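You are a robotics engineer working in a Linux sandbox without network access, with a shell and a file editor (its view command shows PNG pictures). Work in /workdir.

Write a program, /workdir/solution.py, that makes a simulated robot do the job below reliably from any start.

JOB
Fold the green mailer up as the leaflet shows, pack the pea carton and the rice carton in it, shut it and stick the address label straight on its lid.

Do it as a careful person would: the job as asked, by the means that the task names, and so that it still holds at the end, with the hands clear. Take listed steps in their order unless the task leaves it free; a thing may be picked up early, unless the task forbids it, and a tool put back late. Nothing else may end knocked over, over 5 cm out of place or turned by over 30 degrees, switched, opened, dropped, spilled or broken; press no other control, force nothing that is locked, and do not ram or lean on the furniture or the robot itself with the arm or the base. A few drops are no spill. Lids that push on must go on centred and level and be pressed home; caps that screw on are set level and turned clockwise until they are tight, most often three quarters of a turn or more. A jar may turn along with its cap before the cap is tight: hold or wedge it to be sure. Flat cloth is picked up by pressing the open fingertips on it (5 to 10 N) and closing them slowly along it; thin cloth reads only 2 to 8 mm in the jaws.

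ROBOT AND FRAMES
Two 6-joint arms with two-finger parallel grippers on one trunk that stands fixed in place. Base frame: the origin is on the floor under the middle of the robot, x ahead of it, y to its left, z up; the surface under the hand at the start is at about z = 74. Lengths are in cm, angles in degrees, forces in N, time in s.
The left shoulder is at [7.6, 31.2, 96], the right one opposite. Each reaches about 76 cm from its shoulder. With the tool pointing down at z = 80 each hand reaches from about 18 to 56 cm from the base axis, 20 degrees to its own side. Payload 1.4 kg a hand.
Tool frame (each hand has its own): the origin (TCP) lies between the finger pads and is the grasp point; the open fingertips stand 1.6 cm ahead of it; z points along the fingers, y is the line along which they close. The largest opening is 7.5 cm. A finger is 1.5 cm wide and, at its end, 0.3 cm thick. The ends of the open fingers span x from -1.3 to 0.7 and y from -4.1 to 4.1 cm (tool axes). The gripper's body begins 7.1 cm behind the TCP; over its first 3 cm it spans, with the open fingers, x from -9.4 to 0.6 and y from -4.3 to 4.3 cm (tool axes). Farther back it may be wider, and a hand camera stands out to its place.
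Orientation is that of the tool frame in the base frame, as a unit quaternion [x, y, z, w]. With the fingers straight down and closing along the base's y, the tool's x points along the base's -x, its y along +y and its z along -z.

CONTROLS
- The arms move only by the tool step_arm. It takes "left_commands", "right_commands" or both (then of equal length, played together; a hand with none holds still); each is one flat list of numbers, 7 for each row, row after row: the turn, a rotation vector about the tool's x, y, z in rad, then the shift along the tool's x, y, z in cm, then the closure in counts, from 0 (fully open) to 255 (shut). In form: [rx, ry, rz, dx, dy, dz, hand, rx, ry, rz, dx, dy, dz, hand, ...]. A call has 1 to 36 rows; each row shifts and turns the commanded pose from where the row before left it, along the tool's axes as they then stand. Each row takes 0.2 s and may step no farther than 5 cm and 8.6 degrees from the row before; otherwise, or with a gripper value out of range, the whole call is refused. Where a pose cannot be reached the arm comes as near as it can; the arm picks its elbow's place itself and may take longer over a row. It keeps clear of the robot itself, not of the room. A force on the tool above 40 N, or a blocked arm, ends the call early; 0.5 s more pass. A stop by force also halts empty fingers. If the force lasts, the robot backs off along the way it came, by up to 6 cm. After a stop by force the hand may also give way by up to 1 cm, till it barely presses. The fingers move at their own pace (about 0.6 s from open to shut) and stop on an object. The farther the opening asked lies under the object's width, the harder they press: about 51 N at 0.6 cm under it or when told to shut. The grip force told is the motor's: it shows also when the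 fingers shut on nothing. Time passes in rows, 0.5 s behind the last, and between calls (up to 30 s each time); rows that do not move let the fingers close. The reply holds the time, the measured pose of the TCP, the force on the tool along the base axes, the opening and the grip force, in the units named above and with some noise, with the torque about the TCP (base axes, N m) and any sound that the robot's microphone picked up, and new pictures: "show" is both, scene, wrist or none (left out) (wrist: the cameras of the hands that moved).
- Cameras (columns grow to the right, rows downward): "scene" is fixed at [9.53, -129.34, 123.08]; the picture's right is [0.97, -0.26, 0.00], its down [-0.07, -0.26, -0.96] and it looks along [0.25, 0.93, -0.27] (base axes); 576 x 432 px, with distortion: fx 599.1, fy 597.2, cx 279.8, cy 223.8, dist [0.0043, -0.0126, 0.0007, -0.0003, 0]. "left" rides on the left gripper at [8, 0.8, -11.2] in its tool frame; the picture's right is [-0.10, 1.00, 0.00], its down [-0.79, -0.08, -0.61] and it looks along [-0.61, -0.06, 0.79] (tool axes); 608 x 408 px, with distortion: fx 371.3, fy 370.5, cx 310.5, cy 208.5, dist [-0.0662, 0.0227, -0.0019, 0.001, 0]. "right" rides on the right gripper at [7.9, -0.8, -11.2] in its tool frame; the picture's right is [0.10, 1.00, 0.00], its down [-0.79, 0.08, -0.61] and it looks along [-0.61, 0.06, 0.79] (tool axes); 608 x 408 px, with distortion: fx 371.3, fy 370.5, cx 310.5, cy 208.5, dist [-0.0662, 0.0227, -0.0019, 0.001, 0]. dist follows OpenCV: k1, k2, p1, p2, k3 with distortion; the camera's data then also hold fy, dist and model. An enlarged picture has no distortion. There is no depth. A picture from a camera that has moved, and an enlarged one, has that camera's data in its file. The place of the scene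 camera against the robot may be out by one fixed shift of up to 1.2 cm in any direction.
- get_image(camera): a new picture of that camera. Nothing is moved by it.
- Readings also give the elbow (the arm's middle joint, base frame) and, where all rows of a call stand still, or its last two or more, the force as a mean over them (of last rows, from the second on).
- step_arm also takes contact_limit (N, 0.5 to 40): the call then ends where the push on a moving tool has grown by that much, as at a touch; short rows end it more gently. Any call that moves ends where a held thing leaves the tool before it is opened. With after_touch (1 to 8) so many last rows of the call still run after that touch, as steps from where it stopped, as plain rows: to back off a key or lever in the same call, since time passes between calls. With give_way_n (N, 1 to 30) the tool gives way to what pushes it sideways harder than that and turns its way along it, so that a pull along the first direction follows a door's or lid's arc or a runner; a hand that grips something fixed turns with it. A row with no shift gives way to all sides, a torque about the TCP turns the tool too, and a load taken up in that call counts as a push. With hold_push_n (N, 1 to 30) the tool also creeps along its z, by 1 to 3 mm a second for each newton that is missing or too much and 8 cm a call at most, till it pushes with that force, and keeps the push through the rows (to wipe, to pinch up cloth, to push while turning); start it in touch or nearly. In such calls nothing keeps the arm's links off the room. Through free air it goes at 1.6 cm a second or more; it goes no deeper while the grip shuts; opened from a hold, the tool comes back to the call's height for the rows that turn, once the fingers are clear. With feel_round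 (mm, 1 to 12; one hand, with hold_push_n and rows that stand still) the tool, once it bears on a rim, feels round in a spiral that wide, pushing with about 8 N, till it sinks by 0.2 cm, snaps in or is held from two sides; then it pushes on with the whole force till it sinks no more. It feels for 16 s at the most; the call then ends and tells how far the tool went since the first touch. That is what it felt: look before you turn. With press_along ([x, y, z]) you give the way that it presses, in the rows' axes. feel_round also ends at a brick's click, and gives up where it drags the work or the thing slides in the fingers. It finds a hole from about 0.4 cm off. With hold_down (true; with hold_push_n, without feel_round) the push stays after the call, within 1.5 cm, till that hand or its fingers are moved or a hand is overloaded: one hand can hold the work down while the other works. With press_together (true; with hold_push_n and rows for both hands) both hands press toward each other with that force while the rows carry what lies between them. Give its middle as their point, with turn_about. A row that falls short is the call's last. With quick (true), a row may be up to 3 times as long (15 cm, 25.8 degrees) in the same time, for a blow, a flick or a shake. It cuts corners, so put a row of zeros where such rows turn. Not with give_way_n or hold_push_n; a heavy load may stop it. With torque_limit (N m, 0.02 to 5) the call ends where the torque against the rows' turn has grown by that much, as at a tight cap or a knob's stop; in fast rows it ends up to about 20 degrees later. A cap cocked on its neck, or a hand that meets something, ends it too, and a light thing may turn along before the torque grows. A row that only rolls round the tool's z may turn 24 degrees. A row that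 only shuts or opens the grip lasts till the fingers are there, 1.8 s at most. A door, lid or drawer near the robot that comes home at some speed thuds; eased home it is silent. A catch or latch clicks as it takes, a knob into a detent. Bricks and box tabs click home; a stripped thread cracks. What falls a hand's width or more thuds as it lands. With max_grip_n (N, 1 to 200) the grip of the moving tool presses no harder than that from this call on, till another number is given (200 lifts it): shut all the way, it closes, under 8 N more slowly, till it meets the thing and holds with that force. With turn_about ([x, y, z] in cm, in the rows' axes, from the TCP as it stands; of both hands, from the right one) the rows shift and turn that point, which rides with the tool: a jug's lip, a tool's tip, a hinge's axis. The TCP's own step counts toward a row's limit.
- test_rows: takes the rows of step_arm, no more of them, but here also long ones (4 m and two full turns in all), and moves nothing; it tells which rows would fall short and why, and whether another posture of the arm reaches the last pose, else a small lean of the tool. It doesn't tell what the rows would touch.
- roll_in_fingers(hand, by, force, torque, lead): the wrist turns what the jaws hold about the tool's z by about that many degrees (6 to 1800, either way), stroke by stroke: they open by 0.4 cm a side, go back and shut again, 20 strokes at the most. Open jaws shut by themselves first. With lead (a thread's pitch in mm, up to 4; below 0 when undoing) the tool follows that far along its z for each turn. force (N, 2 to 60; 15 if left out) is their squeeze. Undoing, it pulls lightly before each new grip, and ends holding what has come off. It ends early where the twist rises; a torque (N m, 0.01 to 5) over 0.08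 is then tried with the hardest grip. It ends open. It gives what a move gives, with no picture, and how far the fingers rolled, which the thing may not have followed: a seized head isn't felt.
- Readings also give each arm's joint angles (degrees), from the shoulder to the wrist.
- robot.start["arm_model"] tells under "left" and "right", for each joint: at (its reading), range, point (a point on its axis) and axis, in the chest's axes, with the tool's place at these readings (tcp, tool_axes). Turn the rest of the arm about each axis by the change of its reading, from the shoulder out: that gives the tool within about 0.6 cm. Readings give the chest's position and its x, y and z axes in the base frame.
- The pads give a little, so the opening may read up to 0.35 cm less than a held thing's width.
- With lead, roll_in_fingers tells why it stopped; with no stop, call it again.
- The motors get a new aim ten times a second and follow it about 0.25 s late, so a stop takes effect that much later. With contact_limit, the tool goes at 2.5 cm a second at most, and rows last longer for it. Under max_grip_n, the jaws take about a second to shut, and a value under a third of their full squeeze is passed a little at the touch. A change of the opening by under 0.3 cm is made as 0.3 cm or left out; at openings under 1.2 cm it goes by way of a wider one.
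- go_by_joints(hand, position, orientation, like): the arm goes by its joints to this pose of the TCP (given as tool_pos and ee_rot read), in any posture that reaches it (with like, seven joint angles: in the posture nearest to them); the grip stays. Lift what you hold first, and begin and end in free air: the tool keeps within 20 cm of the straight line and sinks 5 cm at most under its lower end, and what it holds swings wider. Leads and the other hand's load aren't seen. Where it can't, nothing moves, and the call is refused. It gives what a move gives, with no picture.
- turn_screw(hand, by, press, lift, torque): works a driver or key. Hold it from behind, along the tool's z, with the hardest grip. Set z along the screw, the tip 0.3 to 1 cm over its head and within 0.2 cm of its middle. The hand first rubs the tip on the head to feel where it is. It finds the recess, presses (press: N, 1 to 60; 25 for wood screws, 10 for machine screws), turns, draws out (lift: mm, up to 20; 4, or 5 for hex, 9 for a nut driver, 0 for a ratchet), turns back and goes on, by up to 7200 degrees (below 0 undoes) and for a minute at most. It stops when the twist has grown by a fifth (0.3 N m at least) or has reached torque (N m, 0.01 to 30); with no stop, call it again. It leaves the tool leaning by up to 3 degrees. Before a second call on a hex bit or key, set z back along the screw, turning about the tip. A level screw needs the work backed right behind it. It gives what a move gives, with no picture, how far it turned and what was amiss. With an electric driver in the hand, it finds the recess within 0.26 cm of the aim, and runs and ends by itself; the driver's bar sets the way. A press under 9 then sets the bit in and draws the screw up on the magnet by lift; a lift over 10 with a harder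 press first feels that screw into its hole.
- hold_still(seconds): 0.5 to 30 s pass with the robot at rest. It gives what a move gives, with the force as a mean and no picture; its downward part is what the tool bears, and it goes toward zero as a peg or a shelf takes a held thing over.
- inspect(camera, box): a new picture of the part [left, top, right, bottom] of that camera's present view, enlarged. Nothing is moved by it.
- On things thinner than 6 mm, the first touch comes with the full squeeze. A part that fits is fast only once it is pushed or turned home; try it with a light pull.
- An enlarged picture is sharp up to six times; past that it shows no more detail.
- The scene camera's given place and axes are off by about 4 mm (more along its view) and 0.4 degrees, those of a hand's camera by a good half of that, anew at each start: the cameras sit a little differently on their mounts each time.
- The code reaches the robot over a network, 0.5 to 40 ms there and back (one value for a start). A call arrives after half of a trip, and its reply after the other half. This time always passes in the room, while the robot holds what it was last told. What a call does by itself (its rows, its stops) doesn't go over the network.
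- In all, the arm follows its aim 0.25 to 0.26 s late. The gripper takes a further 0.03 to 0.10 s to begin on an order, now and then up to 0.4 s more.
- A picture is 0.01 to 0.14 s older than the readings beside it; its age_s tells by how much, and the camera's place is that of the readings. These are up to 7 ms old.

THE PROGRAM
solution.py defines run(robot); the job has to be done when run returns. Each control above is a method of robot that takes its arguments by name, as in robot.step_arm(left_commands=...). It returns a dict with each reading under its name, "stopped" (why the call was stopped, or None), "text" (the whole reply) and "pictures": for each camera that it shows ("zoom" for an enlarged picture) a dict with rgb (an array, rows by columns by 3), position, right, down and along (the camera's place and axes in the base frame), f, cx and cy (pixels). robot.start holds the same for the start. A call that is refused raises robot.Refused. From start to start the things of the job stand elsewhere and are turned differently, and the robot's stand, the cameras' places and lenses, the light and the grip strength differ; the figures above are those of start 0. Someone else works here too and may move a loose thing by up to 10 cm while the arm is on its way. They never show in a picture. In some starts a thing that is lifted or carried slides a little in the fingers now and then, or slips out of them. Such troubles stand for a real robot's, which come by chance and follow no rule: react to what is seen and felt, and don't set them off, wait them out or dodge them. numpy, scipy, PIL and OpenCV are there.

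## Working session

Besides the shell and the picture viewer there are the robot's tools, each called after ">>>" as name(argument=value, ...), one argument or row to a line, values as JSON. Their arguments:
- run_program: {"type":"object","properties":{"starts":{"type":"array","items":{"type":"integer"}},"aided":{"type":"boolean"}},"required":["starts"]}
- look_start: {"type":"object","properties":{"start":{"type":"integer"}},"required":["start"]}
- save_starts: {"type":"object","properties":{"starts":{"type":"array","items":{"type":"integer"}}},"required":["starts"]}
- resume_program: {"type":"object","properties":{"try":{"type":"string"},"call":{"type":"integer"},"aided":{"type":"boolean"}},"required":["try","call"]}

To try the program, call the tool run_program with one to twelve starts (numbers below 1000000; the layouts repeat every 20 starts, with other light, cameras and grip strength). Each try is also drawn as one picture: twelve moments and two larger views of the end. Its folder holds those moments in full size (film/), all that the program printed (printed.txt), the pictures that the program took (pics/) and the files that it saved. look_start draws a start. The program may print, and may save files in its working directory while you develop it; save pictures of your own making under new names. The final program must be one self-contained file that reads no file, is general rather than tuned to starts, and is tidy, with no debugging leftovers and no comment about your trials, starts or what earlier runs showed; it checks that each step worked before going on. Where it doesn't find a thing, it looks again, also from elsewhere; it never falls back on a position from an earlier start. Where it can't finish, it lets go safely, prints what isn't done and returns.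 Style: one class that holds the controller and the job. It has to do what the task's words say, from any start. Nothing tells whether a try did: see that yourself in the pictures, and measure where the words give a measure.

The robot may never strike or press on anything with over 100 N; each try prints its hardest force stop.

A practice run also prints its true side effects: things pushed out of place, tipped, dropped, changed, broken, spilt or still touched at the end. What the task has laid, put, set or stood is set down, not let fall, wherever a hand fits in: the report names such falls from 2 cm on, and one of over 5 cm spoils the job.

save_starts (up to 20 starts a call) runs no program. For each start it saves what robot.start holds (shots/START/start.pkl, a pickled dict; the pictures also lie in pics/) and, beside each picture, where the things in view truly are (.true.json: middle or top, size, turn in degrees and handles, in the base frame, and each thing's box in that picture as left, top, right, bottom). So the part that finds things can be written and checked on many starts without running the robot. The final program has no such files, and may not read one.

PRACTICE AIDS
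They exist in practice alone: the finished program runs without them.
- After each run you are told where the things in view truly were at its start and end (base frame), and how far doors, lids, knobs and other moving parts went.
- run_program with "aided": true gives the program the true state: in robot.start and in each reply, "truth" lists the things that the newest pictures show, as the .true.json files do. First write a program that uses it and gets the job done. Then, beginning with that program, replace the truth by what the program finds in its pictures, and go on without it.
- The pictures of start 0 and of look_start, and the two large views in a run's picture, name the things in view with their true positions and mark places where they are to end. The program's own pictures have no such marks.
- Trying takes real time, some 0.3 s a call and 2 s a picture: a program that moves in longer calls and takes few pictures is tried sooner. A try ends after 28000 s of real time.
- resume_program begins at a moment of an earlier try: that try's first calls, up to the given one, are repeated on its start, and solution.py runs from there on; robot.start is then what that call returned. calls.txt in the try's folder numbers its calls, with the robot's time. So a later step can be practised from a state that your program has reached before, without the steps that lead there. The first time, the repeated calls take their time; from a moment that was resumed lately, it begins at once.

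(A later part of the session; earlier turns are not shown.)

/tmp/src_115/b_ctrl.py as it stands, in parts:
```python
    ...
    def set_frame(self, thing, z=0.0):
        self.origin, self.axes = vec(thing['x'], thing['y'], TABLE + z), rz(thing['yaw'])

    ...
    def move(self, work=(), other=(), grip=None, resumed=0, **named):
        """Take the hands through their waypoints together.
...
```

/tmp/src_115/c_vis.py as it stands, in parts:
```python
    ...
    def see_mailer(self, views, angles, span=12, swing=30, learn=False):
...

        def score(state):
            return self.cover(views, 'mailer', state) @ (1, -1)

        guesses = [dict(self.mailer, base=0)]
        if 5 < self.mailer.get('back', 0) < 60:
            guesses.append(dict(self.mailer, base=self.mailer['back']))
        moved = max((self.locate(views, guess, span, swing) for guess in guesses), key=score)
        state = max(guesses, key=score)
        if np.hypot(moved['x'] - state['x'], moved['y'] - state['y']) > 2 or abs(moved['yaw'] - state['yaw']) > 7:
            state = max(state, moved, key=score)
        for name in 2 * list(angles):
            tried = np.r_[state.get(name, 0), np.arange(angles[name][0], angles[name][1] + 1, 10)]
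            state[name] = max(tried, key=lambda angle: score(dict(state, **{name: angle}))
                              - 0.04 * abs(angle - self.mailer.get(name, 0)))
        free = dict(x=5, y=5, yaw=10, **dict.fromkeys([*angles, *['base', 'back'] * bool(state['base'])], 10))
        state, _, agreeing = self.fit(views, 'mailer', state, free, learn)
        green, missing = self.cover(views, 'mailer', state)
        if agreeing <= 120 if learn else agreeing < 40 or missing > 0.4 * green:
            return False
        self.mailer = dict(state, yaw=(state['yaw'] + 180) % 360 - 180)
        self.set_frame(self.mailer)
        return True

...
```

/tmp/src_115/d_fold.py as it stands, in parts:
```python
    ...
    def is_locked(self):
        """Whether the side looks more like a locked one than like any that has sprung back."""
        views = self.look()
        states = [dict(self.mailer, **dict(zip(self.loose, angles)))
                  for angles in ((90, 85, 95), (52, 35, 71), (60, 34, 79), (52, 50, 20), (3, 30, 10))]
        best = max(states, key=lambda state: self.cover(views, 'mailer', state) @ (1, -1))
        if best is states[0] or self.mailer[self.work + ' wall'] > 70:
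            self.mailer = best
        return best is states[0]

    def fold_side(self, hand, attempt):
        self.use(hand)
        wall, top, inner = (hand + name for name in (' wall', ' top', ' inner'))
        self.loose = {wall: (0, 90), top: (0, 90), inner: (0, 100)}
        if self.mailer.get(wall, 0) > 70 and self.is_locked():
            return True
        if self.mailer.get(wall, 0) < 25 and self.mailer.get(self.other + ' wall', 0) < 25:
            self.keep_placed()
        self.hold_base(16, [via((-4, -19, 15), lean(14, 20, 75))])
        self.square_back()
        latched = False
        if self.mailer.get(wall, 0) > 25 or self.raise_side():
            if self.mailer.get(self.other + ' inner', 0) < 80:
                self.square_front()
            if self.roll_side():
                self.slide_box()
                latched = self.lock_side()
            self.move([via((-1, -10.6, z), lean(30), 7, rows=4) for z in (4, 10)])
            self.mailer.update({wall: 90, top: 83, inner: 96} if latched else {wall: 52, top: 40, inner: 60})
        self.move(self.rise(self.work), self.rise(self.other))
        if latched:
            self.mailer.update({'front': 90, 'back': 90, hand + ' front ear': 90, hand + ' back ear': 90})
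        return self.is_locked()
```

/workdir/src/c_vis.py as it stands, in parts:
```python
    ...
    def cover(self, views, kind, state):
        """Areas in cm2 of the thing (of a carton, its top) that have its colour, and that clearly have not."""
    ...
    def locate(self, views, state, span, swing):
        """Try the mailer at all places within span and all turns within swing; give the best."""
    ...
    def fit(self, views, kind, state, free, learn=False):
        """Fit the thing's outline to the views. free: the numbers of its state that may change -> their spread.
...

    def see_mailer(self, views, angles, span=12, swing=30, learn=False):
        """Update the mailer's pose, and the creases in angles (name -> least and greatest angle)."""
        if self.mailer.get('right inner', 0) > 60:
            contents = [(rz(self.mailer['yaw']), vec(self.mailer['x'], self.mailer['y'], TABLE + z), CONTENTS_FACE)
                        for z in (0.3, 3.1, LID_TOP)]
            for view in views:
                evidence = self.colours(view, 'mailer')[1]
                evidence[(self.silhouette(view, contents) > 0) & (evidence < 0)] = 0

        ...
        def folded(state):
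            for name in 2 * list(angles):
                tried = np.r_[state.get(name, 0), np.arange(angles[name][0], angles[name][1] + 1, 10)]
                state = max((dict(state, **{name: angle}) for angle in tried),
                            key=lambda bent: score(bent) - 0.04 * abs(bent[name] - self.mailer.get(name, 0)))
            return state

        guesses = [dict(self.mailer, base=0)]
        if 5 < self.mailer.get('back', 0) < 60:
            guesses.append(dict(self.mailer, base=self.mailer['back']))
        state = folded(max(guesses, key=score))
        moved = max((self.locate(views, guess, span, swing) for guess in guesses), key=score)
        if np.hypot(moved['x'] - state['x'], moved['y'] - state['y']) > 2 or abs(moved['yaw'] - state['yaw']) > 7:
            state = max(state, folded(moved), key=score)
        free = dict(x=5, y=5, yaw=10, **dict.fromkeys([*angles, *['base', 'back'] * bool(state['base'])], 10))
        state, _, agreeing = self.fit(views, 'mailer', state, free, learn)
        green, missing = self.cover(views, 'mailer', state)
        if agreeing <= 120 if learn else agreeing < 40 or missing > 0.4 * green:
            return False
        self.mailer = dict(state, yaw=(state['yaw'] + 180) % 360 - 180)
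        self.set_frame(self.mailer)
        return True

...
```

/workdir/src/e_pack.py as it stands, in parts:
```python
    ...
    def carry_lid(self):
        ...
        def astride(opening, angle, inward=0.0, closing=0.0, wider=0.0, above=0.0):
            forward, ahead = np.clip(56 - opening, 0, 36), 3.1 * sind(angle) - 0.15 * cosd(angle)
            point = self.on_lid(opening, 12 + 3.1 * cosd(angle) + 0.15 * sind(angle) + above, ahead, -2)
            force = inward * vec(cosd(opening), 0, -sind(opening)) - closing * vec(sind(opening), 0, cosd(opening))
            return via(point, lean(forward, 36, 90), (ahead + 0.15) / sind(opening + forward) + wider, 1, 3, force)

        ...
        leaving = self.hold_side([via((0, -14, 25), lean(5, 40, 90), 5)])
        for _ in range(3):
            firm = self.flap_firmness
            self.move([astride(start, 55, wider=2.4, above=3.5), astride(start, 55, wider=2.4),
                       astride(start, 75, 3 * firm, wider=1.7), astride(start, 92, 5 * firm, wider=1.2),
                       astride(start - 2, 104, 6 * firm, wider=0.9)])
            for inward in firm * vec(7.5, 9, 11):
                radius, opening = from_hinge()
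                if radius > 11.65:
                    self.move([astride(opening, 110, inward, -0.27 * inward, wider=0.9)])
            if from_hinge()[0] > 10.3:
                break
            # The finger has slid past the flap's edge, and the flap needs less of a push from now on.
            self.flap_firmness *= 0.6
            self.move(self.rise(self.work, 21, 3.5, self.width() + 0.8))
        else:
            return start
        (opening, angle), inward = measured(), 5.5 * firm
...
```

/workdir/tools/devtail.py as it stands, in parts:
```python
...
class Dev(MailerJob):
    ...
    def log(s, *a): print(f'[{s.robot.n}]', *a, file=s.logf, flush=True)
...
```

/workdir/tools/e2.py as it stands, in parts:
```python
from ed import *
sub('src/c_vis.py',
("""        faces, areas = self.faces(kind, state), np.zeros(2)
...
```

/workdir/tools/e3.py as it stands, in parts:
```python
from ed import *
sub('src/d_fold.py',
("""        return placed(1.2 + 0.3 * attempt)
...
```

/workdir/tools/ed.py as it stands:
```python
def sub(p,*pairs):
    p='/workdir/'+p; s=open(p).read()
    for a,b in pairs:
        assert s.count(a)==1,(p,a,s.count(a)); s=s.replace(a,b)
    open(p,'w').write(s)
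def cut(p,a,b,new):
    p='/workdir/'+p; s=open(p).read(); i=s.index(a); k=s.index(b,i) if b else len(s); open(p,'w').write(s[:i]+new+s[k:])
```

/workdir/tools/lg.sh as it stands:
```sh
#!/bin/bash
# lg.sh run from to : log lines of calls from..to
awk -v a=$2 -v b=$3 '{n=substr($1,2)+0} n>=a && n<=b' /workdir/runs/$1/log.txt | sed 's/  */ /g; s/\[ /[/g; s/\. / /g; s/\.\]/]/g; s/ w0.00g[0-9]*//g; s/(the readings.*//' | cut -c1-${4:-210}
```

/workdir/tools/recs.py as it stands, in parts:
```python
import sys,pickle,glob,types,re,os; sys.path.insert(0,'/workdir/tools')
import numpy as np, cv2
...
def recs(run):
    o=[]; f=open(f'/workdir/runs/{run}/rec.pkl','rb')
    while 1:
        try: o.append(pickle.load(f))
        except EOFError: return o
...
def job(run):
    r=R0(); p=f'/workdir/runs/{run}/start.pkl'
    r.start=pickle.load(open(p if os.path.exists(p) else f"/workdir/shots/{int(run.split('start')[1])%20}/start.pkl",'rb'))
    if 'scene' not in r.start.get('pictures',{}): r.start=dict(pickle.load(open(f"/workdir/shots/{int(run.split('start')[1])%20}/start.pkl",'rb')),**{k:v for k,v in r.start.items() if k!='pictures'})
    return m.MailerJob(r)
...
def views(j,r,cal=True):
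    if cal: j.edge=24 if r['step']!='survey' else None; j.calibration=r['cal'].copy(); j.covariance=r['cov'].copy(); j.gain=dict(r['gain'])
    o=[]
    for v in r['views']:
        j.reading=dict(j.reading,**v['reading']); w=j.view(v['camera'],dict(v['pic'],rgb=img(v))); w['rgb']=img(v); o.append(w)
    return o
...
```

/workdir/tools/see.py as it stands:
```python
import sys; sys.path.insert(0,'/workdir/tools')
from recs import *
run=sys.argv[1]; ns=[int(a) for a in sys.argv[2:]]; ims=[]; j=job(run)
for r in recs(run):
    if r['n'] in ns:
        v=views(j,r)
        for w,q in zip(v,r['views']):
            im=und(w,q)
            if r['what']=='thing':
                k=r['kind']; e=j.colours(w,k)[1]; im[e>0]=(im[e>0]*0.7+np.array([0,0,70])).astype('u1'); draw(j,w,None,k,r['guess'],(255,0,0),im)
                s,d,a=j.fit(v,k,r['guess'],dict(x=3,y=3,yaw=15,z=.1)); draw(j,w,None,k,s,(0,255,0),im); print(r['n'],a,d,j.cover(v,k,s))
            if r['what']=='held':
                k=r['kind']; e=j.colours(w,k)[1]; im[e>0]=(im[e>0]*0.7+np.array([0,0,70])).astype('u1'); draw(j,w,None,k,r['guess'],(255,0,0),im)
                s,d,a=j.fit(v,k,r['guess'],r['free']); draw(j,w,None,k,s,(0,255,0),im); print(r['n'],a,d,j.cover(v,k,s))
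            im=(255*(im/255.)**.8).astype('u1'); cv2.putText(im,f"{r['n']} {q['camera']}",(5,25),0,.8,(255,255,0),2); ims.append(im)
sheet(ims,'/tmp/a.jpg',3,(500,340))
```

View /tmp/a.jpg

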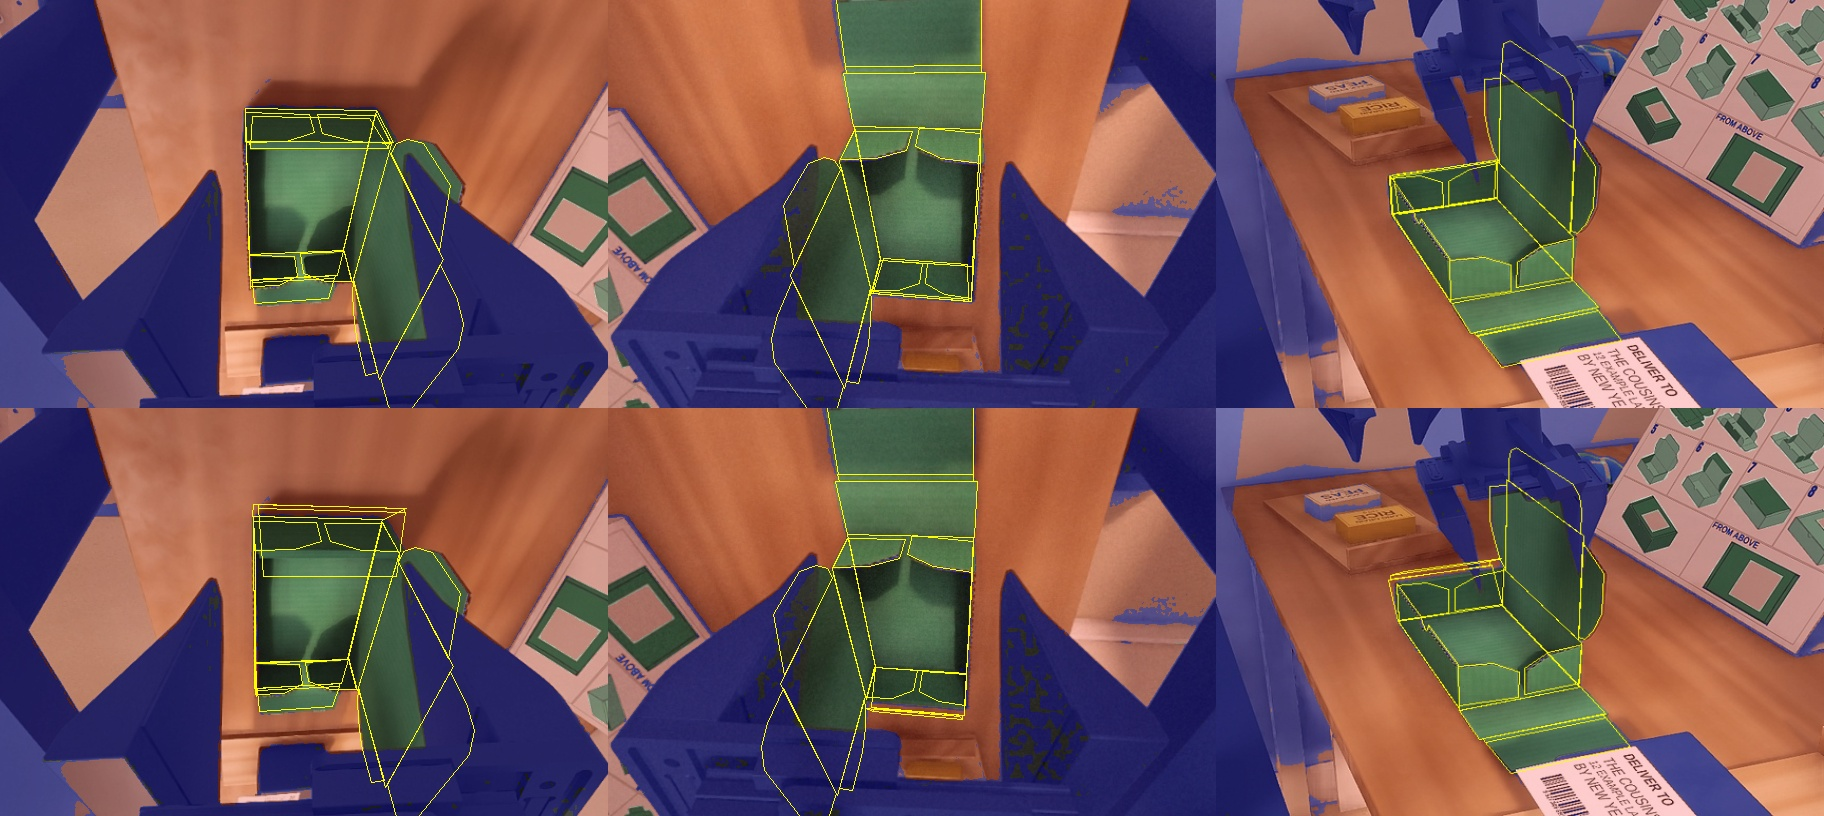

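```bash
cd /workdir; cat > /tmp/e.py <<'E'
import sys; sys.path.insert(0,'/workdir/tools')
from ed import sub
sub('src/c_vis.py',
("""        state = folded(max(guesses, key=score))
        moved = max((self.locate(views, guess, span, swing) for guess in guesses), key=score)
        if np.hypot(moved['x'] - state['x'], moved['y'] - state['y']) > 2 or abs(moved['yaw'] - state['yaw']) > 7:
            state = max(state, folded(moved), key=score)
""","""        state = max(guesses, key=score)
        moved = max((self.locate(views, guess, span, swing) for guess in guesses), key=score)
        far = np.hypot(moved['x'] - state['x'], moved['y'] - state['y']) > 2 or abs(moved['yaw'] - state['yaw']) > 7
        places = [state, moved] if far else [state]
        if angles:
            places = [max(place, self.settled(views, place), key=score) for place in places]
        state = max(map(folded, places), key=score)
"""),
("""    def see_mailer(self, views""","""    def settled(self, views, state):
        \"\"\"The mailer's state with its place fitted to the views and its creases left as they are.\"\"\"
        return self.fit(views, 'mailer', state, dict(x=2, y=2, yaw=4))[0]

    def see_mailer(self, views"""))
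sub('src/d_fold.py',
("""        states = [dict(self.mailer, **dict(zip(self.loose, angles)))
""","""        states = [self.settled(views, dict(self.mailer, **dict(zip(self.loose, angles))))
"""),
("""            self.mailer = best
        return best""","""            self.mailer = best
            self.set_frame(best)
        return best"""))
E
python3 /tmp/e.py; cat > /tmp/ev.py <<'E'
import sys,glob,time,re; sys.path.insert(0,'/workdir/tools')
import os; os.environ['OMP_NUM_THREADS']='1'; os.environ['OPENBLAS_NUM_THREADS']='1'
from recs import *
cv2.setNumThreads(1)
from multiprocessing import Pool
def one(run):
    j=job(run); out=[]
    old={int(l[1:l.index(']')]):l for l in open(f'/workdir/runs/{run}/log.txt') if ' LOOK ' in l}
    for r in recs(run):
        if r['what']!='mailer' or r['k'].get('learn') or not r['angles'] or not r['truth']: continue
        vs=views(j,r); t=r['truth']; j.mailer=dict(r['before']); t0=time.time()
        ok=j.see_mailer(vs,r['angles'],*r['a'],**r['k']); dt=time.time()-t0; s=j.mailer
        o=old[r['n']].split('||')[0].split()
        d=dict(run=run,n=r['n'],step=r['step'],ok=ok,dt=dt,err=[s['x']-t['x'],s['y']-t['y'],s['yaw']-t['yaw']],old=[float(x) for x in o[4:7]],ang={k:(round(s.get(k,0)),round(t.get(k,0)),t.get(k+'?')) for k in r['angles']},olda=o[7:])
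        if r['step'].startswith('fold_side'):
            st=[j.settled(vs,dict(s,**dict(zip(r['angles'],a)))) for a in ((90, 85, 95), (52, 35, 71), (60, 34, 79), (52, 50, 20), (3, 30, 10))]
            sc=[j.cover(vs,'mailer',x)@(1,-1) for x in st]; d['margin']=round(sc[0]-max(sc[1:]),1)
            sc=[j.cover(vs,'mailer',dict(s,**dict(zip(r['angles'],a))))@(1,-1) for a in ((90, 85, 95), (52, 35, 71), (60, 34, 79), (52, 50, 20), (3, 30, 10))]; d['margin0']=round(sc[0]-max(sc[1:]),1)
        out.append(d)
    return out
runs=[r.split('/')[-1] for r in sorted(glob.glob('/workdir/runs/115_start*'))]
res=sum(Pool(2).map(one,runs,1),[]); pickle.dump(res,open('/tmp/ev.pkl','wb'))
print(len(res),'dt',np.mean([d['dt'] for d in res]),np.max([d['dt'] for d in res]))
print('new rms',np.sqrt(np.mean([np.square(d['err']) for d in res],0)),'old',np.sqrt(np.mean([np.square(d['old']) for d in res],0)))
for d in res:
    if not d['ok'] or max(np.abs(d['err'])/[1,1,3])>0.6 or max(np.abs(d['old'])/[1,1,3])>0.6: print(d['run'][9:],d['n'],d['step'],d['ok'],np.round(d['err'],1),d['old'],d['ang'])
print([(d['run'][9:],d['n'],list(d['ang'].values())[0][1],float(d['margin']),float(d['margin0'])) for d in res if 'margin' in d])
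E
cd tools; time python3 /tmp/ev.py
```

```text
180 dt 0.441417666276296 0.8532874584197998
new rms [0.15 0.21 0.49] old [0.4  0.24 2.68]
146 311 fold_wing l True [-0.3 -0.6  1.2] [-0.3, -0.55, 1.3] {'lid': (-6, -1, False), 'left wing': (90, 91, False), 'right wing': (94, 92, False)}
148 298 fold_wing l True [-0.2 -0.6  0.8] [-0.24, -0.65, 0.7] {'lid': (-4, 0, False), 'left wing': (87, 92, False), 'right wing': (96, 93, False)}
157 340 shut_lid True [ 0.  -0.2  0.1] [2.33, 0.96, 17.6] {'lid': (-2, -2, True), 'flap': (61, 60, False)}
159 240 fold_side l True [-0.1 -0.   0.5] [-0.16, -0.9, 0.5] {'left wall': (87, 89, False), 'left top': (68, 90, False), 'left inner': (93, 89, False)}
159 265 fold_side l True [-0.  -0.9  0.2] [-0.04, -0.92, 0.1] {'left wall': (52, 90, False), 'left top': (105, 91, False), 'left inner': (22, 88, False)}
159 294 fold_side l True [-0.  -0.9 -0.1] [0.03, -0.04, -0.1] {'left wall': (52, 90, False), 'left top': (105, 91, False), 'left inner': (22, 88, False)}
159 397 fold_wing r False [-0.1 -0.1  0.5] [-0.3, 0.03, -0.0] {'lid': (0, -1, False), 'left wing': (58, 53, False), 'right wing': (90, 91, False)}
159 411 fold_wing l True [-0.5 -0.6  1.9] [-0.53, -0.62, 1.9] {'lid': (-3, 0, False), 'left wing': (90, 92, False), 'right wing': (94, 91, False)}
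159 437 shut_lid True [-0.1 -0.2  0.7] [4.4, -1.1, -30.6] {'lid': (-2, -2, True), 'flap': (49, 64, True)}
159 491 shut_lid True [-0.6  0.5 -1.3] [-0.59, 0.46, -1.4] {'lid': (3, 6, False), 'left wing': (91, 91, False), 'right wing': (93, 91, False)}
[('140', 189, 51, -101.6, -97.2), ('140', 210, 90, 26.4, 19.6), ('140', 251, 90, 21.3, 22.2), ('142', 213, 90, 37.1, 19.4), ('142', 250, 90, 14.1, 16.1), ('144', 187, 51, -103.8, -97.8), ('144', 208, 90, 27.7, 18.0), ('144', 245, 90, 16.2, 20.4), ('146', 183, 90, 32.9, 14.6), ('146', 215, 51, -62.0, -62.4), ('146', 235, 90, 16.6, 12.6), ('147', 202, 90, 23.2, 16.2), ('147', 253, 90, 20.5, 21.8), ('148', 192, 89, 44.8, 41.6), ('148', 222, 90, 34.0, 27.5), ('150', 201, 90, 26.7, 17.3), ('150', 238, 90, 18.6, 17.9), ('151', 191, 90, 29.8, 23.6), ('151', 228, 90, 21.8, 20.7), ('155', 182, 90, 18.8, 15.9), ('155', 219, 90, 16.8, 21.3), ('156', 184, 90, 25.4, 18.0), ('156', 231, 90, 19.2, 21.2), ('157', 171, 90, 24.5, 15.4), ('157', 222, 90, 20.1, 26.0), ('159', 219, 51, -90.5, -89.5), ('159', 240, 89, 24.5, 19.3), ('159', 265, 90, 28.9, -11.7), ('159', 294, 90, 27.6, -11.8), ('159', 335, 90, 15.5, 17.8)]
real	0m55.723s
user	1m43.174s
sys	0m0.214s
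```

```bash
cd /workdir; tools/lg.sh 115_start142 272 320 170 | cut -c1-200 | grep -v "park.both\|hold_base"; echo; tools/lg.sh 115_start157 222 240 170 | cut -c1-200 | grep -v "park.both\|hold_base";  tools/lg.sh 115_start157 325 372 170 | cut -c1-200 | grep -v "park.both\|hold_"
```

```text
[272] look_down_at L[0.1 -14.8 21.7] d[0.1 0.2 -0.1] F[1 -5 -1] w7.44g0 a0 
[273] THING rice err [-0.06 0.33 -0.01] -0.1 true [62.4, 22.3, 76.3] -90.0 0 {}
[274] pick_carton L[-1.5 0 6.5] d[0 0 -0.5] F[0 12 -2] w7.44g0 a0 
[275] THING rice err [0.9 -0.5 0.03] -0.4 true [62.4, 22.3, 76.3] -90.0 0 {}
[276] pick_carton L[-0.9 -0.6 5.3] d[0.1 -0.6 3.3] F[-3 -4 11] w7.44g0 a2 
[277] pick_carton L[-0.7 -1 4.2] d[0.3 -1 2.2] F[0 2 7] w0.08g0 a2 >> rice[65.3, 21.9, 76.3]-91.0/0
[278] pick_carton L[-2.9 -0.4 15.3] d[0.1 -0.4 0.3] F[0 -6 0] w7.48g0 a5 >> rice[63.8, 21.9, 76.3]-90.0/0
[279] pack L[-2.9 -1 18.1] d[0 -0.6 1.3] F[1 6 -1] w7.48g0 a3 
[283] LOOK True err 0.06 -0.18 0.1 b=0 || true fw=89? bw=90? lbe=90 lfe=90 lw=90 lt=90 li=90 lG=-3 rbe=90? rfe=90 rw=90 rt=89 ri=90 | 41.8 -6.8 2
[285] FAILED pack r fw=89? bw=90? lbe=90 lfe=90 lw=90 lt=90 li=90 lG=-3 rbe=90? rfe=90 rw=90 rt=89 ri=90 | 41.8 -6.8 2
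[285] STEP 9 pack r 1 t 599.5 real 1198
[288] pack L[-2.7 -26 18.7] d[0.3 -0 -0.3] F[4 2 1] w7.48g0 a0 R[-4 -24.8 17.1] d[-0 0.2 0.1] F[2 -1 1] w7.28g0 a1 
[289] look_down_at L[0 -14.9 21.5] d[0 0.1 -0.3] F[1 -5 -2] w7.48g0 a0 
[290] THING rice err [0.05 0.41 -0.02] -0.8 true [63.8, 21.9, 76.3] -90.0 0 {}
[291] pick_carton L[-1.2 -1 7.8] d[0.3 -1 0.8] F[-1 -2 0] w7.48g0 a3 
[292] THING rice err [-0.12 3.04 -0.02] -0.2 true [63.8, 21.9, 76.3] -90.0 0 {}
[293] pick_carton L[-3.1 -0 14.5] d[-0.1 -0 -0.5] F[1 4 -1] w7.48g0 a5 
[294] pack L[-3.1 -0.4 16.7] d[-0 -0.3 0.6] F[1 3 0] w7.48g0 a2 
[298] LOOK True err 0.06 -0.17 -0.0 b=0 || true fw=89? bw=90? lbe=90 lfe=90 lw=90 lt=90 li=90 lG=-3 rbe=90? rfe=90 rw=90 rt=89 ri=90 | 41.8 -6.8 2
[300] FAILED pack r fw=89? bw=90? lbe=90 lfe=90 lw=90 lt=90 li=90 lG=-3 rbe=90? rfe=90 rw=90 rt=89 ri=90 | 41.8 -6.8 2
[300] STEP 9 pack r 2 t 615.0 real 1227
[303] pack L[-2.8 -26.1 18.7] d[0.2 -0.1 -0.3] F[-1 -1 0] w7.48g0 a0 R[-4 -24.9 17.1] d[0 0.1 0.1] F[2 1 2] w7.28g0 a0 
[304] look_down_at L[0 -15 21.5] d[0 0 -0.3] F[0 -6 -2] w7.48g0 a1 
[305] THING rice err [0.06 0.45 -0.01] -0.8 true [63.8, 21.9, 76.3] -90.0 0 {}
[306] pick_carton L[-1.5 -0 6.3] d[-0 -0 -0.7] F[-1 6 1] w7.48g0 a1 
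[307] THING rice err [0.18 0.85 -0.09] -2.6 true [63.8, 21.9, 76.3] -90.0 0 {}
[308] pick_carton L[-1 0.1 2 ] d[-0 0.1 -0 ] F[1 5 3] w7.48g0 a0 
[309] pick_carton L[-0.9 -1 2.8] d[0.1 -1 0.8] F[1 11 1] w5.82g23 a3 
[310] pick_carton L[-2.1 0.1 9.6] d[-0.1 0.1 -0.9] F[-1 -4 -1] w5.76g26 a3 >> rice[62.9, 22.7, 82.7]-92.0/2
[311] pack L[-1.4 -3.9 10.3] d[-0.2 -0 -0.2] F[-3 -5 -1] w5.74g25 a1 >> rice[42.4, -2.7, 82.6]1.0/16
[314] THING rice err [0.05 -0.33 -0.02] 0.4 true [42.4, -2.7, 82.6] 1.0 16 {'pitch': np.float64(2.7), 'roll': np.float64(-18.5)}
[314] doubt {'x': np.float64(0.16), 'y': np.float64(0.16), 'z': np.float64(0.08), 'yaw': np.float64(0.77), 'pitch': np.float64(0.47), 'roll': np.float64(0.63)} 176
[315] pack L[-2.2 -4 3.9] d[-0.5 -0.1 0.6] F[-4 -3 8] w5.74g25 a1 >> rice[41.6, -2.7, 76.4]2.0/15
[316] pack L[-2.5 -3.9 9.8] d[0.2 0 -0.3] F[-1 -1 -2] w6.48g0 a0 >> rice[41.6, -2.9, 75.7]1.0/0
[317] pack L[-2.6 -3.9 16.7] d[-0 -0 -0.3] F[0 -2 -1] w7.50g0 a0 

[222] LOOK True err -0.05 -0.35 -0.3 rw=62 rt=102 ri=23 b=0 || true fw=89? bw=90? lbe=90? lfe=90 lw=90 lt=89 li=90 rbe=90 rfe=90 rw=90 rt=91 ri=88 | 41.3 -3.8 2
[222] DONE fold_side r fw=89? bw=90? lbe=90? lfe=90 lw=90 lt=89 li=90 rbe=90 rfe=90 rw=90 rt=91 ri=88 | 41.3 -3.8 2
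[222] STEP 8 pack p 0 t 512.9 real 1122
[223] pack L[-2.8 -26 19 ] d[0.2 -0 -0 ] F[1 0 -1] w7.50g0 a0 R[-3.9 -24.9 17.1] d[0.1 0.1 0.1] F[1 0 0] w7.30g0 a1 
[224] look_down_at L[0.2 -4.3 21.8] d[0.2 0.2 -0 ] F[-1 1 -1] w7.50g0 a0 
[225] THING pea err [-0.16 0.15 0.02] 0.1 true [37.9, 25.3, 76.3] -81.0 0 {}
[226] pick_carton L[-1.6 -0.2 6.8] d[-0.1 -0.2 -0.2] F[0 2 2] w7.50g0 a0 >> pea [36.3, 24.8, 76.3]-81.0/0
[227] THING pea err [1.55 0.53 0.02] -1.3 true [35.9, 24.7, 76.3] -80.0 0 {}
[228] pick_carton L[-1.1 -0.2 4.2] d[-0.1 -0.2 2.2] F[-5 2 22] w7.50g0 a2 >> pea [32.9, 24.0, 76.3]-78.0/0
[229] pick_carton L[-0.8 0.1 1.9] d[0.2 0.1 -0.1] F[-1 0 2] a2 >> pea [34.2, 23.2, 76.3]-77.0/0
[230] pick_carton L[-2.9 -0.3 15.1] d[0.1 -0.3 0.1] F[1 1 -2] w7.49g0 a0 >> pea [31.1, 22.2, 76.3]-64.0/0
[231] pack L[-3 -0.5 16.4] d[-0.1 -0.2 -0.1] F[1 0 -2] w7.49g0 a0 
[235] LOOK True err 0.01 -0.17 -0.1 b=0 || true fw=89? bw=90? lbe=90 lfe=90 lw=90 lt=89 li=90 rbe=90? rfe=90 rw=90 rt=91 ri=88 | 41.3 -3.8 2
[237] FAILED pack p fw=89? bw=90? lbe=90 lfe=90 lw=90 lt=89 li=90 rbe=90? rfe=90 rw=90 rt=91 ri=88 | 41.3 -3.8 2
[237] STEP 8 pack p 1 t 534.3 real 1159
[240] pack L[-2.8 -26.1 18.9] d[0.2 -0.1 -0.1] F[6 2 2] w7.49g0 a0 R[-4 -24.9 17.1] d[-0 0.1 0.1] F[3 0 1] w7.30g0 a0 
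[325] crease_flap R[-2.5 -3.1 12.5] d[0 0.1 -0.1] F[1 0 -3] a1 
[329] LOOK True err 0.05 -0.20 -0.1 tf=55 lid=1 b=0 || true fw=90? bw=91? tf=56 lbe=90? lfe=90 lw=90 lt=89 li=90 lG=90 rbe=90? rfe=90 rw=90 rt=91 ri=88 rG=91 | 42.0 -3.7 
[329] DONE crease_flap fw=90? bw=91? tf=56 lbe=90? lfe=90 lw=90 lt=89 li=90 lG=90 rbe=90? rfe=90 rw=90 rt=91 ri=88 rG=91 | 42.0 -3.7 0
[329] STEP 14 shut_lid 0 t 708.9 real 1536
[333] carry_lid L[2.7 -2.1 17 ] d[-0 -0.1 0.2] F[6 3 9] w4.08g0 a0 >> lid=6 tf=106
[334] carry_lid L[3.1 -2.5 15.1] d[0.3 -0.5 -1.4] F[-2 0 4] w4.08g2 a1 >> lt=89 lid=-3 tf=127
[335] shut_lid L[-3.8 -25.1 16.8] d[0.2 -0.1 -0.2] F[4 2 1] w7.50g0 a0 >> tf=60
[336] shut_lid R[-5.3 -8.8 13.2] d[-0.1 0.4 0.1] F[3 -1 -3] a1 
[340] LOOK True err 2.33 0.96 17.6 lid=12 tf=70 b=0 || true fw=90? bw=89? tf=60 lbe=90? lfe=90 lw=90 lt=89 li=90 lG=90 rbe=90? rfe=90 rw=90 rt=91 ri=88 rG=91 | 42.0 -3.7 
[340] FAILED shut_lid fw=90? bw=89? tf=60 lbe=90? lfe=90 lw=90 lt=89 li=90 lG=90 rbe=90? rfe=90 rw=90 rt=91 ri=88 rG=91 | 42.0 -3.7 0
[340] STEP 14 shut_lid 1 t 732.7 real 1591
[343] STOP stopped in row 8 (right hand): the force on the tool passed its limit at 40 N 
[344] move R[-1.5 -3.5 2.7] d[0.5 -0.1 -0.4] F[0 1 15] a1 >> x=43.5 yaw=6 lid=9 tf=69 pea [44.1, -5.9, 75.7]5.0/0 rice[44.0, 2.1, 75.7]4.0/0
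[345] pull_box R[-5 -2.5 2.9] d[0.1 -0.1 0.2] F[5 -2 9] a1 >> x=40.9 y=-2.7 yaw=0 pea [40.9, -6.2, 75.7]-1.0/0 rice[42.0, 1.8, 75.7]-3.0/0
[346] pull_box R[-5.4 -3 12.3] d[-0.4 -0.5 -0.3] F[1 -1 -2] a2 >> rG=87 tf=54
[352] LOOK True err 0.06 -0.16 0.2 lid=8 tf=53 b=0 || true fw=90? bw=89? lid=9? tf=54 lbe=90? lfe=90 lw=90 lt=89 li=90 lG=90 rbe=90 rfe=90? rw=90 rt=91 ri=88 rG=81 | 41.1
[353] see_wings L[-4.2 -1.8 22.9] d[-0.2 0.2 -0.1] F[-3 -3 -1] w7.50g0 a0 R[-4 -25.1 17 ] d[-0 -0.1 -0 ] F[3 0 0] w7.50g0 a0 >> rG=81
[354] LOOK True err -0.01 -0.32 0.1 lid=7 lG=89 rG=82 b=0 || true fw=90 bw=89? lid=9 tf=54 lbe=90? lfe=90 lw=90? lt=89 li=90? lG=90 rbe=90? rfe=90? rw=90 rt=91 ri=88 rG=8
[355] see_wings L[-4.9 -15 21.1] d[0.1 -0 0.1] F[-1 -1 0] w7.50g0 a0 
[359] STOP stopped in row 29 (right hand): the held thing left the tool; the commanded pose is now the measured one
[360] move L[-2.1 -3.7 3.1] d[-0.1 -0.3 0 ] F[-1 -2 15] a1 >> rG=161 tf=33
[361] move R[4.3 -6.3 13.1] d[0.3 0.1 0.6] F[2 -6 1] w1.25g5 a2 
[361] fold_wing R[4.3 -6.3 13.1] d[0.3 0.1 0.6] F[2 -6 1] w1.25g5 a2 
[363] fold_wing R[3 -15.3 12.3] d[-0 0.1 -0 ] F[-5 3 1] w4.26g0 a0 >> rG=95
[364] fold_wing L[-2.2 -3.7 12.2] d[-0.1 -0.1 -0.4] F[0 0 -4] a1 >> tf=53
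[370] LOOK True err 0.04 -0.11 0.1 b=0 || true fw=90? bw=89? lid=8? tf=53 lbe=90? lfe=90 lw=90 lt=89 li=90 lG=90 rbe=90? rfe=90 rw=90 rt=91 ri=88 rG=95 | 41.1 -2.7 1
[371] see_wings L[-4 -25 17] d[-0 0 0] F[3 1 1] w7.47g0 a0 R[-3.8 -1.6 23.1] d[0.2 0.4 0.1] F[-1 -4 -2] w7.50g0 a1 
[372] LOOK True err -0.04 0.29 -0.3 lid=8 lG=91 rG=95 b=0 || true fw=90 bw=89? lid=8 tf=53 lbe=90? lfe=90 lw=90 lt=89 li=90 lG=90 rbe=90? rfe=90 rw=90? rt=91 ri=88? rG=95
```

```bash
cd /workdir; for r in runs/11[25]_start*; do echo -n "${r#runs/11?_start}: "; grep " carry_lid " $r/log.txt | head -5 | sed -E 's/.*carry_lid [LR]\[ *([^]]*)\].*F\[ *([^]]*)\] w([0-9.]+)g([0-9]+) a[0-9]+/(\1|\2|\3g\4)/; s/ +/ /g; s/>> //; s/[a-z]+G=[0-9]+//g' | tr '\n' ' ' | cut -c1-260; echo; done
```

```text
121: (2.4 -2.1 17.2|3 1 8|4.07g1) lid=8 tf=98 (3. -2.2 16.8|4 2 10|4.07g1) tf=113 (3.5 -2.6 15.2|-3 -1 3|4.07g0) lid=-4 tf=130 (2.4 -2.1 15.6|5 2 4|4.02g1) lid=-1 tf=122 (0.8 -2.1 15.2|6 3 3|3.02g3) lid=12 

122: 
123: (2.1 -2.2 16.8|1 0 8|4.03g0) lid=8 tf=108 (2.9 -2.2 16.3|4 1 8|4.05g1) tf=127 (1.1 -2.3 15.3|7 1 5|3.04g3)  (0.2 -2.3 14.5|3 0 5|3.37g1) lid=14 (-0.2 -2.2 14. |4 0 5|3.38g2)  

125: (1.6 -2.1 16.1|0 0 4|4.12g0) lid=5 tf=113 (0.6 -2. 15.1|7 2 6|3.19g4) lid=13 tf=124 (-0.2 -2. 14.3|3 0 6|3.49g3) lid=18 (-0. -2. 13.6|2 1 4|3.37g4) tf=135 (-1.1 -2.1 13.3|2 -1 3|3.38g4) lid=24 

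128: (2.2 -2. 16.4|3 1 7|4.02g0) lid=5 tf=118 (0.7 -2.1 15.2|5 2 5|3.24g4) lid=10 tf=125 (0. -2. 14.2|3 1 5|3.21g3) lid=14 tf=132 (-0.3 -2. 13.9|4 0 6|3.27g2)  (-1.1 -2. 13.3|5 0 6|3.60g4) lid=21 

129: (2.5 -2.2 16.4|3 1 7|4.12g0) lid=3 tf=114 (0.7 -2.1 15.7|3 0 6|3.19g3) lid=11 (0.2 -2.2 14.3|-1 -1 4|3.19g2) tf=129 (-0.1 -2.1 14. |4 0 6|3.28g2) lid=16 (-0.7 -2.1 13.7|3 1 6|3.31g4)  

132: (2.2 -2. 17. |2 0 7|4.17g1) lid=9 tf=101 (2.8 -2.3 16.3|1 2 6|4.17g1) lid=3 tf=116 (0.8 -2.1 15. |-1 -2 4|3.03g3)  (0. -2.1 14.4|6 3 4|3.35g1) lid=15 (-0.5 -2.1 14. |-1 -4 3|3.37g2)  

133: (2.5 -1.8 16.8|4 2 8|4.10g1) lid=6 tf=110 (3.4 -2. 16.5|-1 1 6|4.10g0) lid=1 tf=118 (1.1 -2. 15. |-1 0 4|2.99g2)  (0.3 -2. 14.3|4 2 4|3.42g1) lid=12 (0. -2. 14.1|5 1 5|3.43g2)  

134: (2.3 -2.1 16.3|2 1 5|4.02g0) lid=6 tf=114 (0.9 -2. 14.9|5 1 5|3.13g4) lid=11 tf=126 (0.1 -2.1 14.3|3 1 6|3.23g2) lid=16 (-0.4 -2. 13.7|4 0 5|3.36g3) tf=130 (-1.1 -2. 13. |4 -1 6|3.49g3) lid=24 

136: 
138: (2.3 -2. 16.6|4 2 6|4.00g0) lid=6 tf=111 (3.1 -2.2 15.9|3 2 6|4.00g0) lid=-0 tf=122 (1. -2.1 15.3|5 3 5|3.22g4) lid=10 (0.3 -2.1 14.6|6 2 7|3.19g1) lid=14 (-0.3 -2.1 14.1|6 3 6|3.19g2) tf=127 

139: (1.9 -2.2 16.6|4 2 8|4.11g0) lid=10 tf=110 (2.6 -2.4 16.2|5 2 8|4.11g1) tf=125 (0.8 -2.3 15.1|2 -1 5|3.06g4)  (0.2 -2.3 14.3|2 0 4|3.20g2) lid=15 tf=130 (-0.1 -2.3 14. |5 0 5|3.30g3)  

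140: (2.4 -2. 16.6|2 1 6|4.10g0) lid=8 tf=111 (3. -2.2 16.2|3 3 8|4.10g1) tf=125 (1.1 -2.1 14.9|1 1 5|3.13g4)  (0.4 -2.1 14.4|4 2 3|3.35g1) lid=14 (-0.1 -2. 14.2|5 0 5|3.38g3)  

142: (2. -2.1 16.4|4 0 5|4.12g0) lid=6 tf=113 (2.7 -2.3 15.8|-1 1 5|4.12g0) tf=127 (0.7 -2.2 15.3|-1 0 4|3.24g3) lid=12 tf=123 (-0.1 -2.2 14.5|5 1 6|3.28g1) lid=16 (-0.4 -2.1 14. |2 -1 5|3.28g1) tf=129 

144: (2.3 -1.9 16.8|3 0 7|4.11g1) lid=8 tf=110 (3. -2.2 16. |-2 0 5|4.11g0) lid=1 tf=123 (1.2 -2.1 15.2|7 2 4|3.03g3) lid=8 (0.4 -2. 14.5|3 -1 6|3.18g2) lid=13 tf=129 (-0.1 -2. 14.1|4 -1 6|3.26g2)  

146: (2.1 -2.1 16.3|3 0 7|4.13g0) lid=8 tf=114 (0.7 -2. 15.4|0 -1 7|3.04g3)  (-0.2 -2.1 14.3|4 1 6|3.35g1) lid=18 tf=124 (-0.8 -2. 13.6|3 1 6|3.35g2) lid=22 tf=129 (-1.3 -2. 12.9|2 1 5|3.47g3)  

147: (2.4 -2.1 16.5|5 1 5|4.12g0) lid=2 tf=112 (0.5 -2. 15.7|0 0 4|3.28g3) lid=12 (-0.3 -2.1 14.4|3 1 5|3.28g0) lid=18 tf=122 (-0.4 -2.1 13.6|3 0 6|3.32g2) tf=131 (-0.6 -2. 13.4|6 1 4|3.44g3)  

148: (1.9 -2.2 16.5|2 1 5|4.00g1) lid=7 tf=113 (2.3 -2.6 15.4|2 0 4|4.00g1) lid=2 tf=127 (0.5 -2.5 14.8|-3 -2 4|3.07g4)  (-0.2 -2.4 14.1|4 0 4|3.39g1) lid=16 (-0.7 -2.4 13.6|4 0 5|3.42g1)  

150: (2.6 -1.8 16.5|3 2 6|4.00g0) lid=4 tf=114 (0.9 -1.8 15.3|-3 -2 3|3.20g4) lid=10 tf=121 (0.2 -1.8 14.5|2 1 5|3.28g3) lid=14 tf=126 (-0.3 -1.8 14. |-1 -1 5|3.28g1)  (-1. -1.8 13.5|3 1 6|3.42g4) lid=22 

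151: (2. -2.1 16.9|3 0 7|4.01g1) lid=10 tf=105 (2.7 -2.2 16.5|0 0 8|4.01g1) tf=122 (0.6 -2.2 15.2|-1 -2 3|3.23g3)  (0.3 -2.2 14.4|4 0 6|3.26g1) lid=14 tf=130 (-0.2 -2.2 14.1|4 0 5|3.30g3)  

155: (2.2 -2.2 16.2|2 2 6|4.11g0) lid=3 tf=116 (0.7 -2.1 15.3|8 4 5|3.10g4) lid=11 tf=123 (-0.3 -2.1 14.4|5 2 5|3.43g2) lid=16 (-0.7 -2.1 13.7|1 -1 6|3.43g2) tf=129 (-1.2 -2.1 13.1|2 1 6|3.45g2) lid=24 

156: (2.1 -2.1 16.4|0 0 6|4.12g0) lid=7 tf=116 (2.5 -2.5 15.4|2 1 4|4.12g0) lid=2 tf=128 (0.7 -2.4 14.8|5 2 2|3.16g4) lid=12 (0.1 -2.4 14.2|-2 0 1|3.31g4)  (-0.1 -2.3 14.1|6 -1 5|3.31g4) lid=16 

157: (2.7 -2.1 17. |6 3 9|4.08g0) lid=6 tf=106 (3.1 -2.5 15.1|-2 0 4|4.08g2) lt=89 lid=-3 tf=127 (2.1 -2.2 16. |4 3 5|4.10g1) tf=116 (0.6 -2.1 14.9|7 2 5|3.12g4) lid=12 tf=126 (-0.4 -2.1 14.1|1 -1 3|3.44g1) lid=18 

159: (2.3 -2.1 17. |4 0 8|4.00g0) lid=10 tf=99 (2.8 -2.3 16.7|0 -1 9|4.02g1) tf=111 (3.2 -2.8 14.2|-10 -2 2|4.05g2) lid=-2 tf=126 (-0.8 -2. 13.5|-2 0 4|4.42g1) tf=153 (-1.9 -1.7 12.5|1 1 2|3.54g1) lid=3 
```

```bash
cd /workdir; cat > /tmp/e.py <<'E'
import sys; sys.path.insert(0,'/workdir/tools')
from ed import sub
sub('src/e_pack.py',
("""                if radius > 11.65:
                    self.move([astride(opening, 110, inward, -0.27 * inward, wider=0.9)])""",
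"""                if radius > 11.85:
                    self.move([astride(opening, 110, inward, -0.27 * inward, wider=0.3)])"""))
E
python3 /tmp/e.py; cd tools; python3 see.py 115_start142 273 275 290 292 305 307
```

```text
273 88 {'x': np.float64(0.2573617383673197), 'y': np.float64(0.21199741702020788), 'yaw': np.float64(0.9166158722063442), 'z': np.float64(0.09221759380904643)} [40.38  1.69]
275 62 {'x': np.float64(0.2136131997749386), 'y': np.float64(0.2568318508050002), 'yaw': np.float64(0.8021721135351555), 'z': np.float64(0.08877770438472665)} [29.07  4.13]
290 87 {'x': np.float64(0.26165992698955476), 'y': np.float64(0.21590181623729351), 'yaw': np.float64(0.9439978029246708), 'z': np.float64(0.09239387166938613)} [38.24  2.04]
292 20 {'x': np.float64(0.22339136562083445), 'y': np.float64(0.40823611000174603), 'yaw': np.float64(1.970274126413916), 'z': np.float64(0.0998790022678586)} [29.98  9.21]
305 89 {'x': np.float64(0.26159920806543474), 'y': np.float64(0.21374791157851136), 'yaw': np.float64(0.9175939922877956), 'z': np.float64(0.0923851634161633)} [40.46  1.33]
307 44 {'x': np.float64(0.22664066083642043), 'y': np.float64(0.41978943597457), 'yaw': np.float64(1.0785885965274944), 'z': np.float64(0.09439170771008165)} [28.4   8.36]
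```

View /tmp/a.jpg

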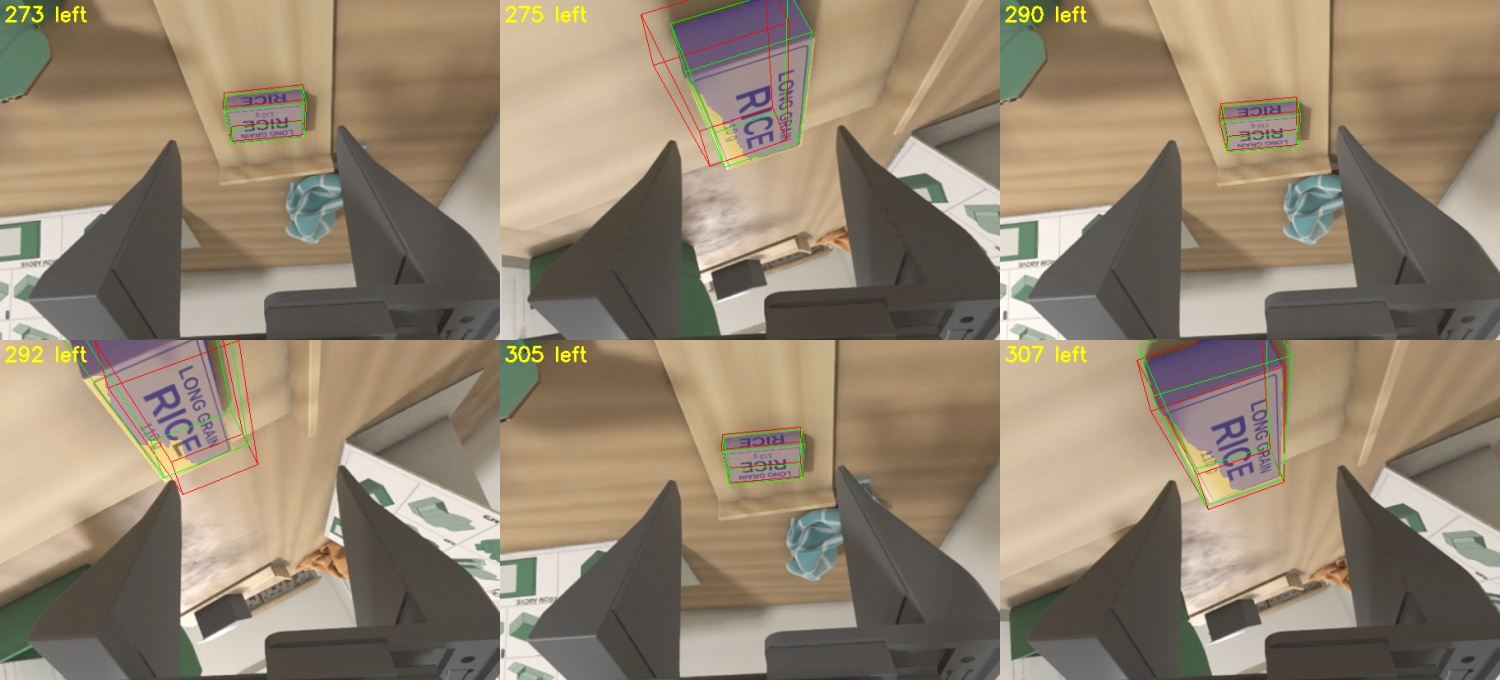

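```bash
cd /workdir/tools; cat > /tmp/h.py <<'E'
import sys,glob; sys.path.insert(0,'/workdir/tools')
from recs import *
from scipy.spatial.transform import Rotation
al=[]
for run in sorted(glob.glob('/workdir/runs/115_start*')):
    run=run.split('/')[-1]; st=pickle.load(open(f'/workdir/runs/{run}/start.pkl','rb'))
    def mount(rd,p,h):
        R=Rotation.from_quat(rd[h+'_ee_rot']).as_matrix(); return R.T@(np.array(p['position'])-rd[h+'_tool_pos'])
    m0={h:mount(st,st['pictures'][h],h) for h in ('left','right')}
    for r in recs(run):
        for v in r['views']:
            h=v['camera']
            if h=='scene': continue
            d=np.linalg.norm(mount(v['reading'],v['pic'],h)-m0[h]); al.append(d)
            if d>0.25: print(run,r['n'],r['what'],r['step'],h,round(d,2),v['pic'].get('age_s'))
print(np.percentile(al,[10,50,75,90,95,99]))
E
python3 /tmp/h.py
```

```text
[0.04 0.08 0.1  0.12 0.13 0.15]
```

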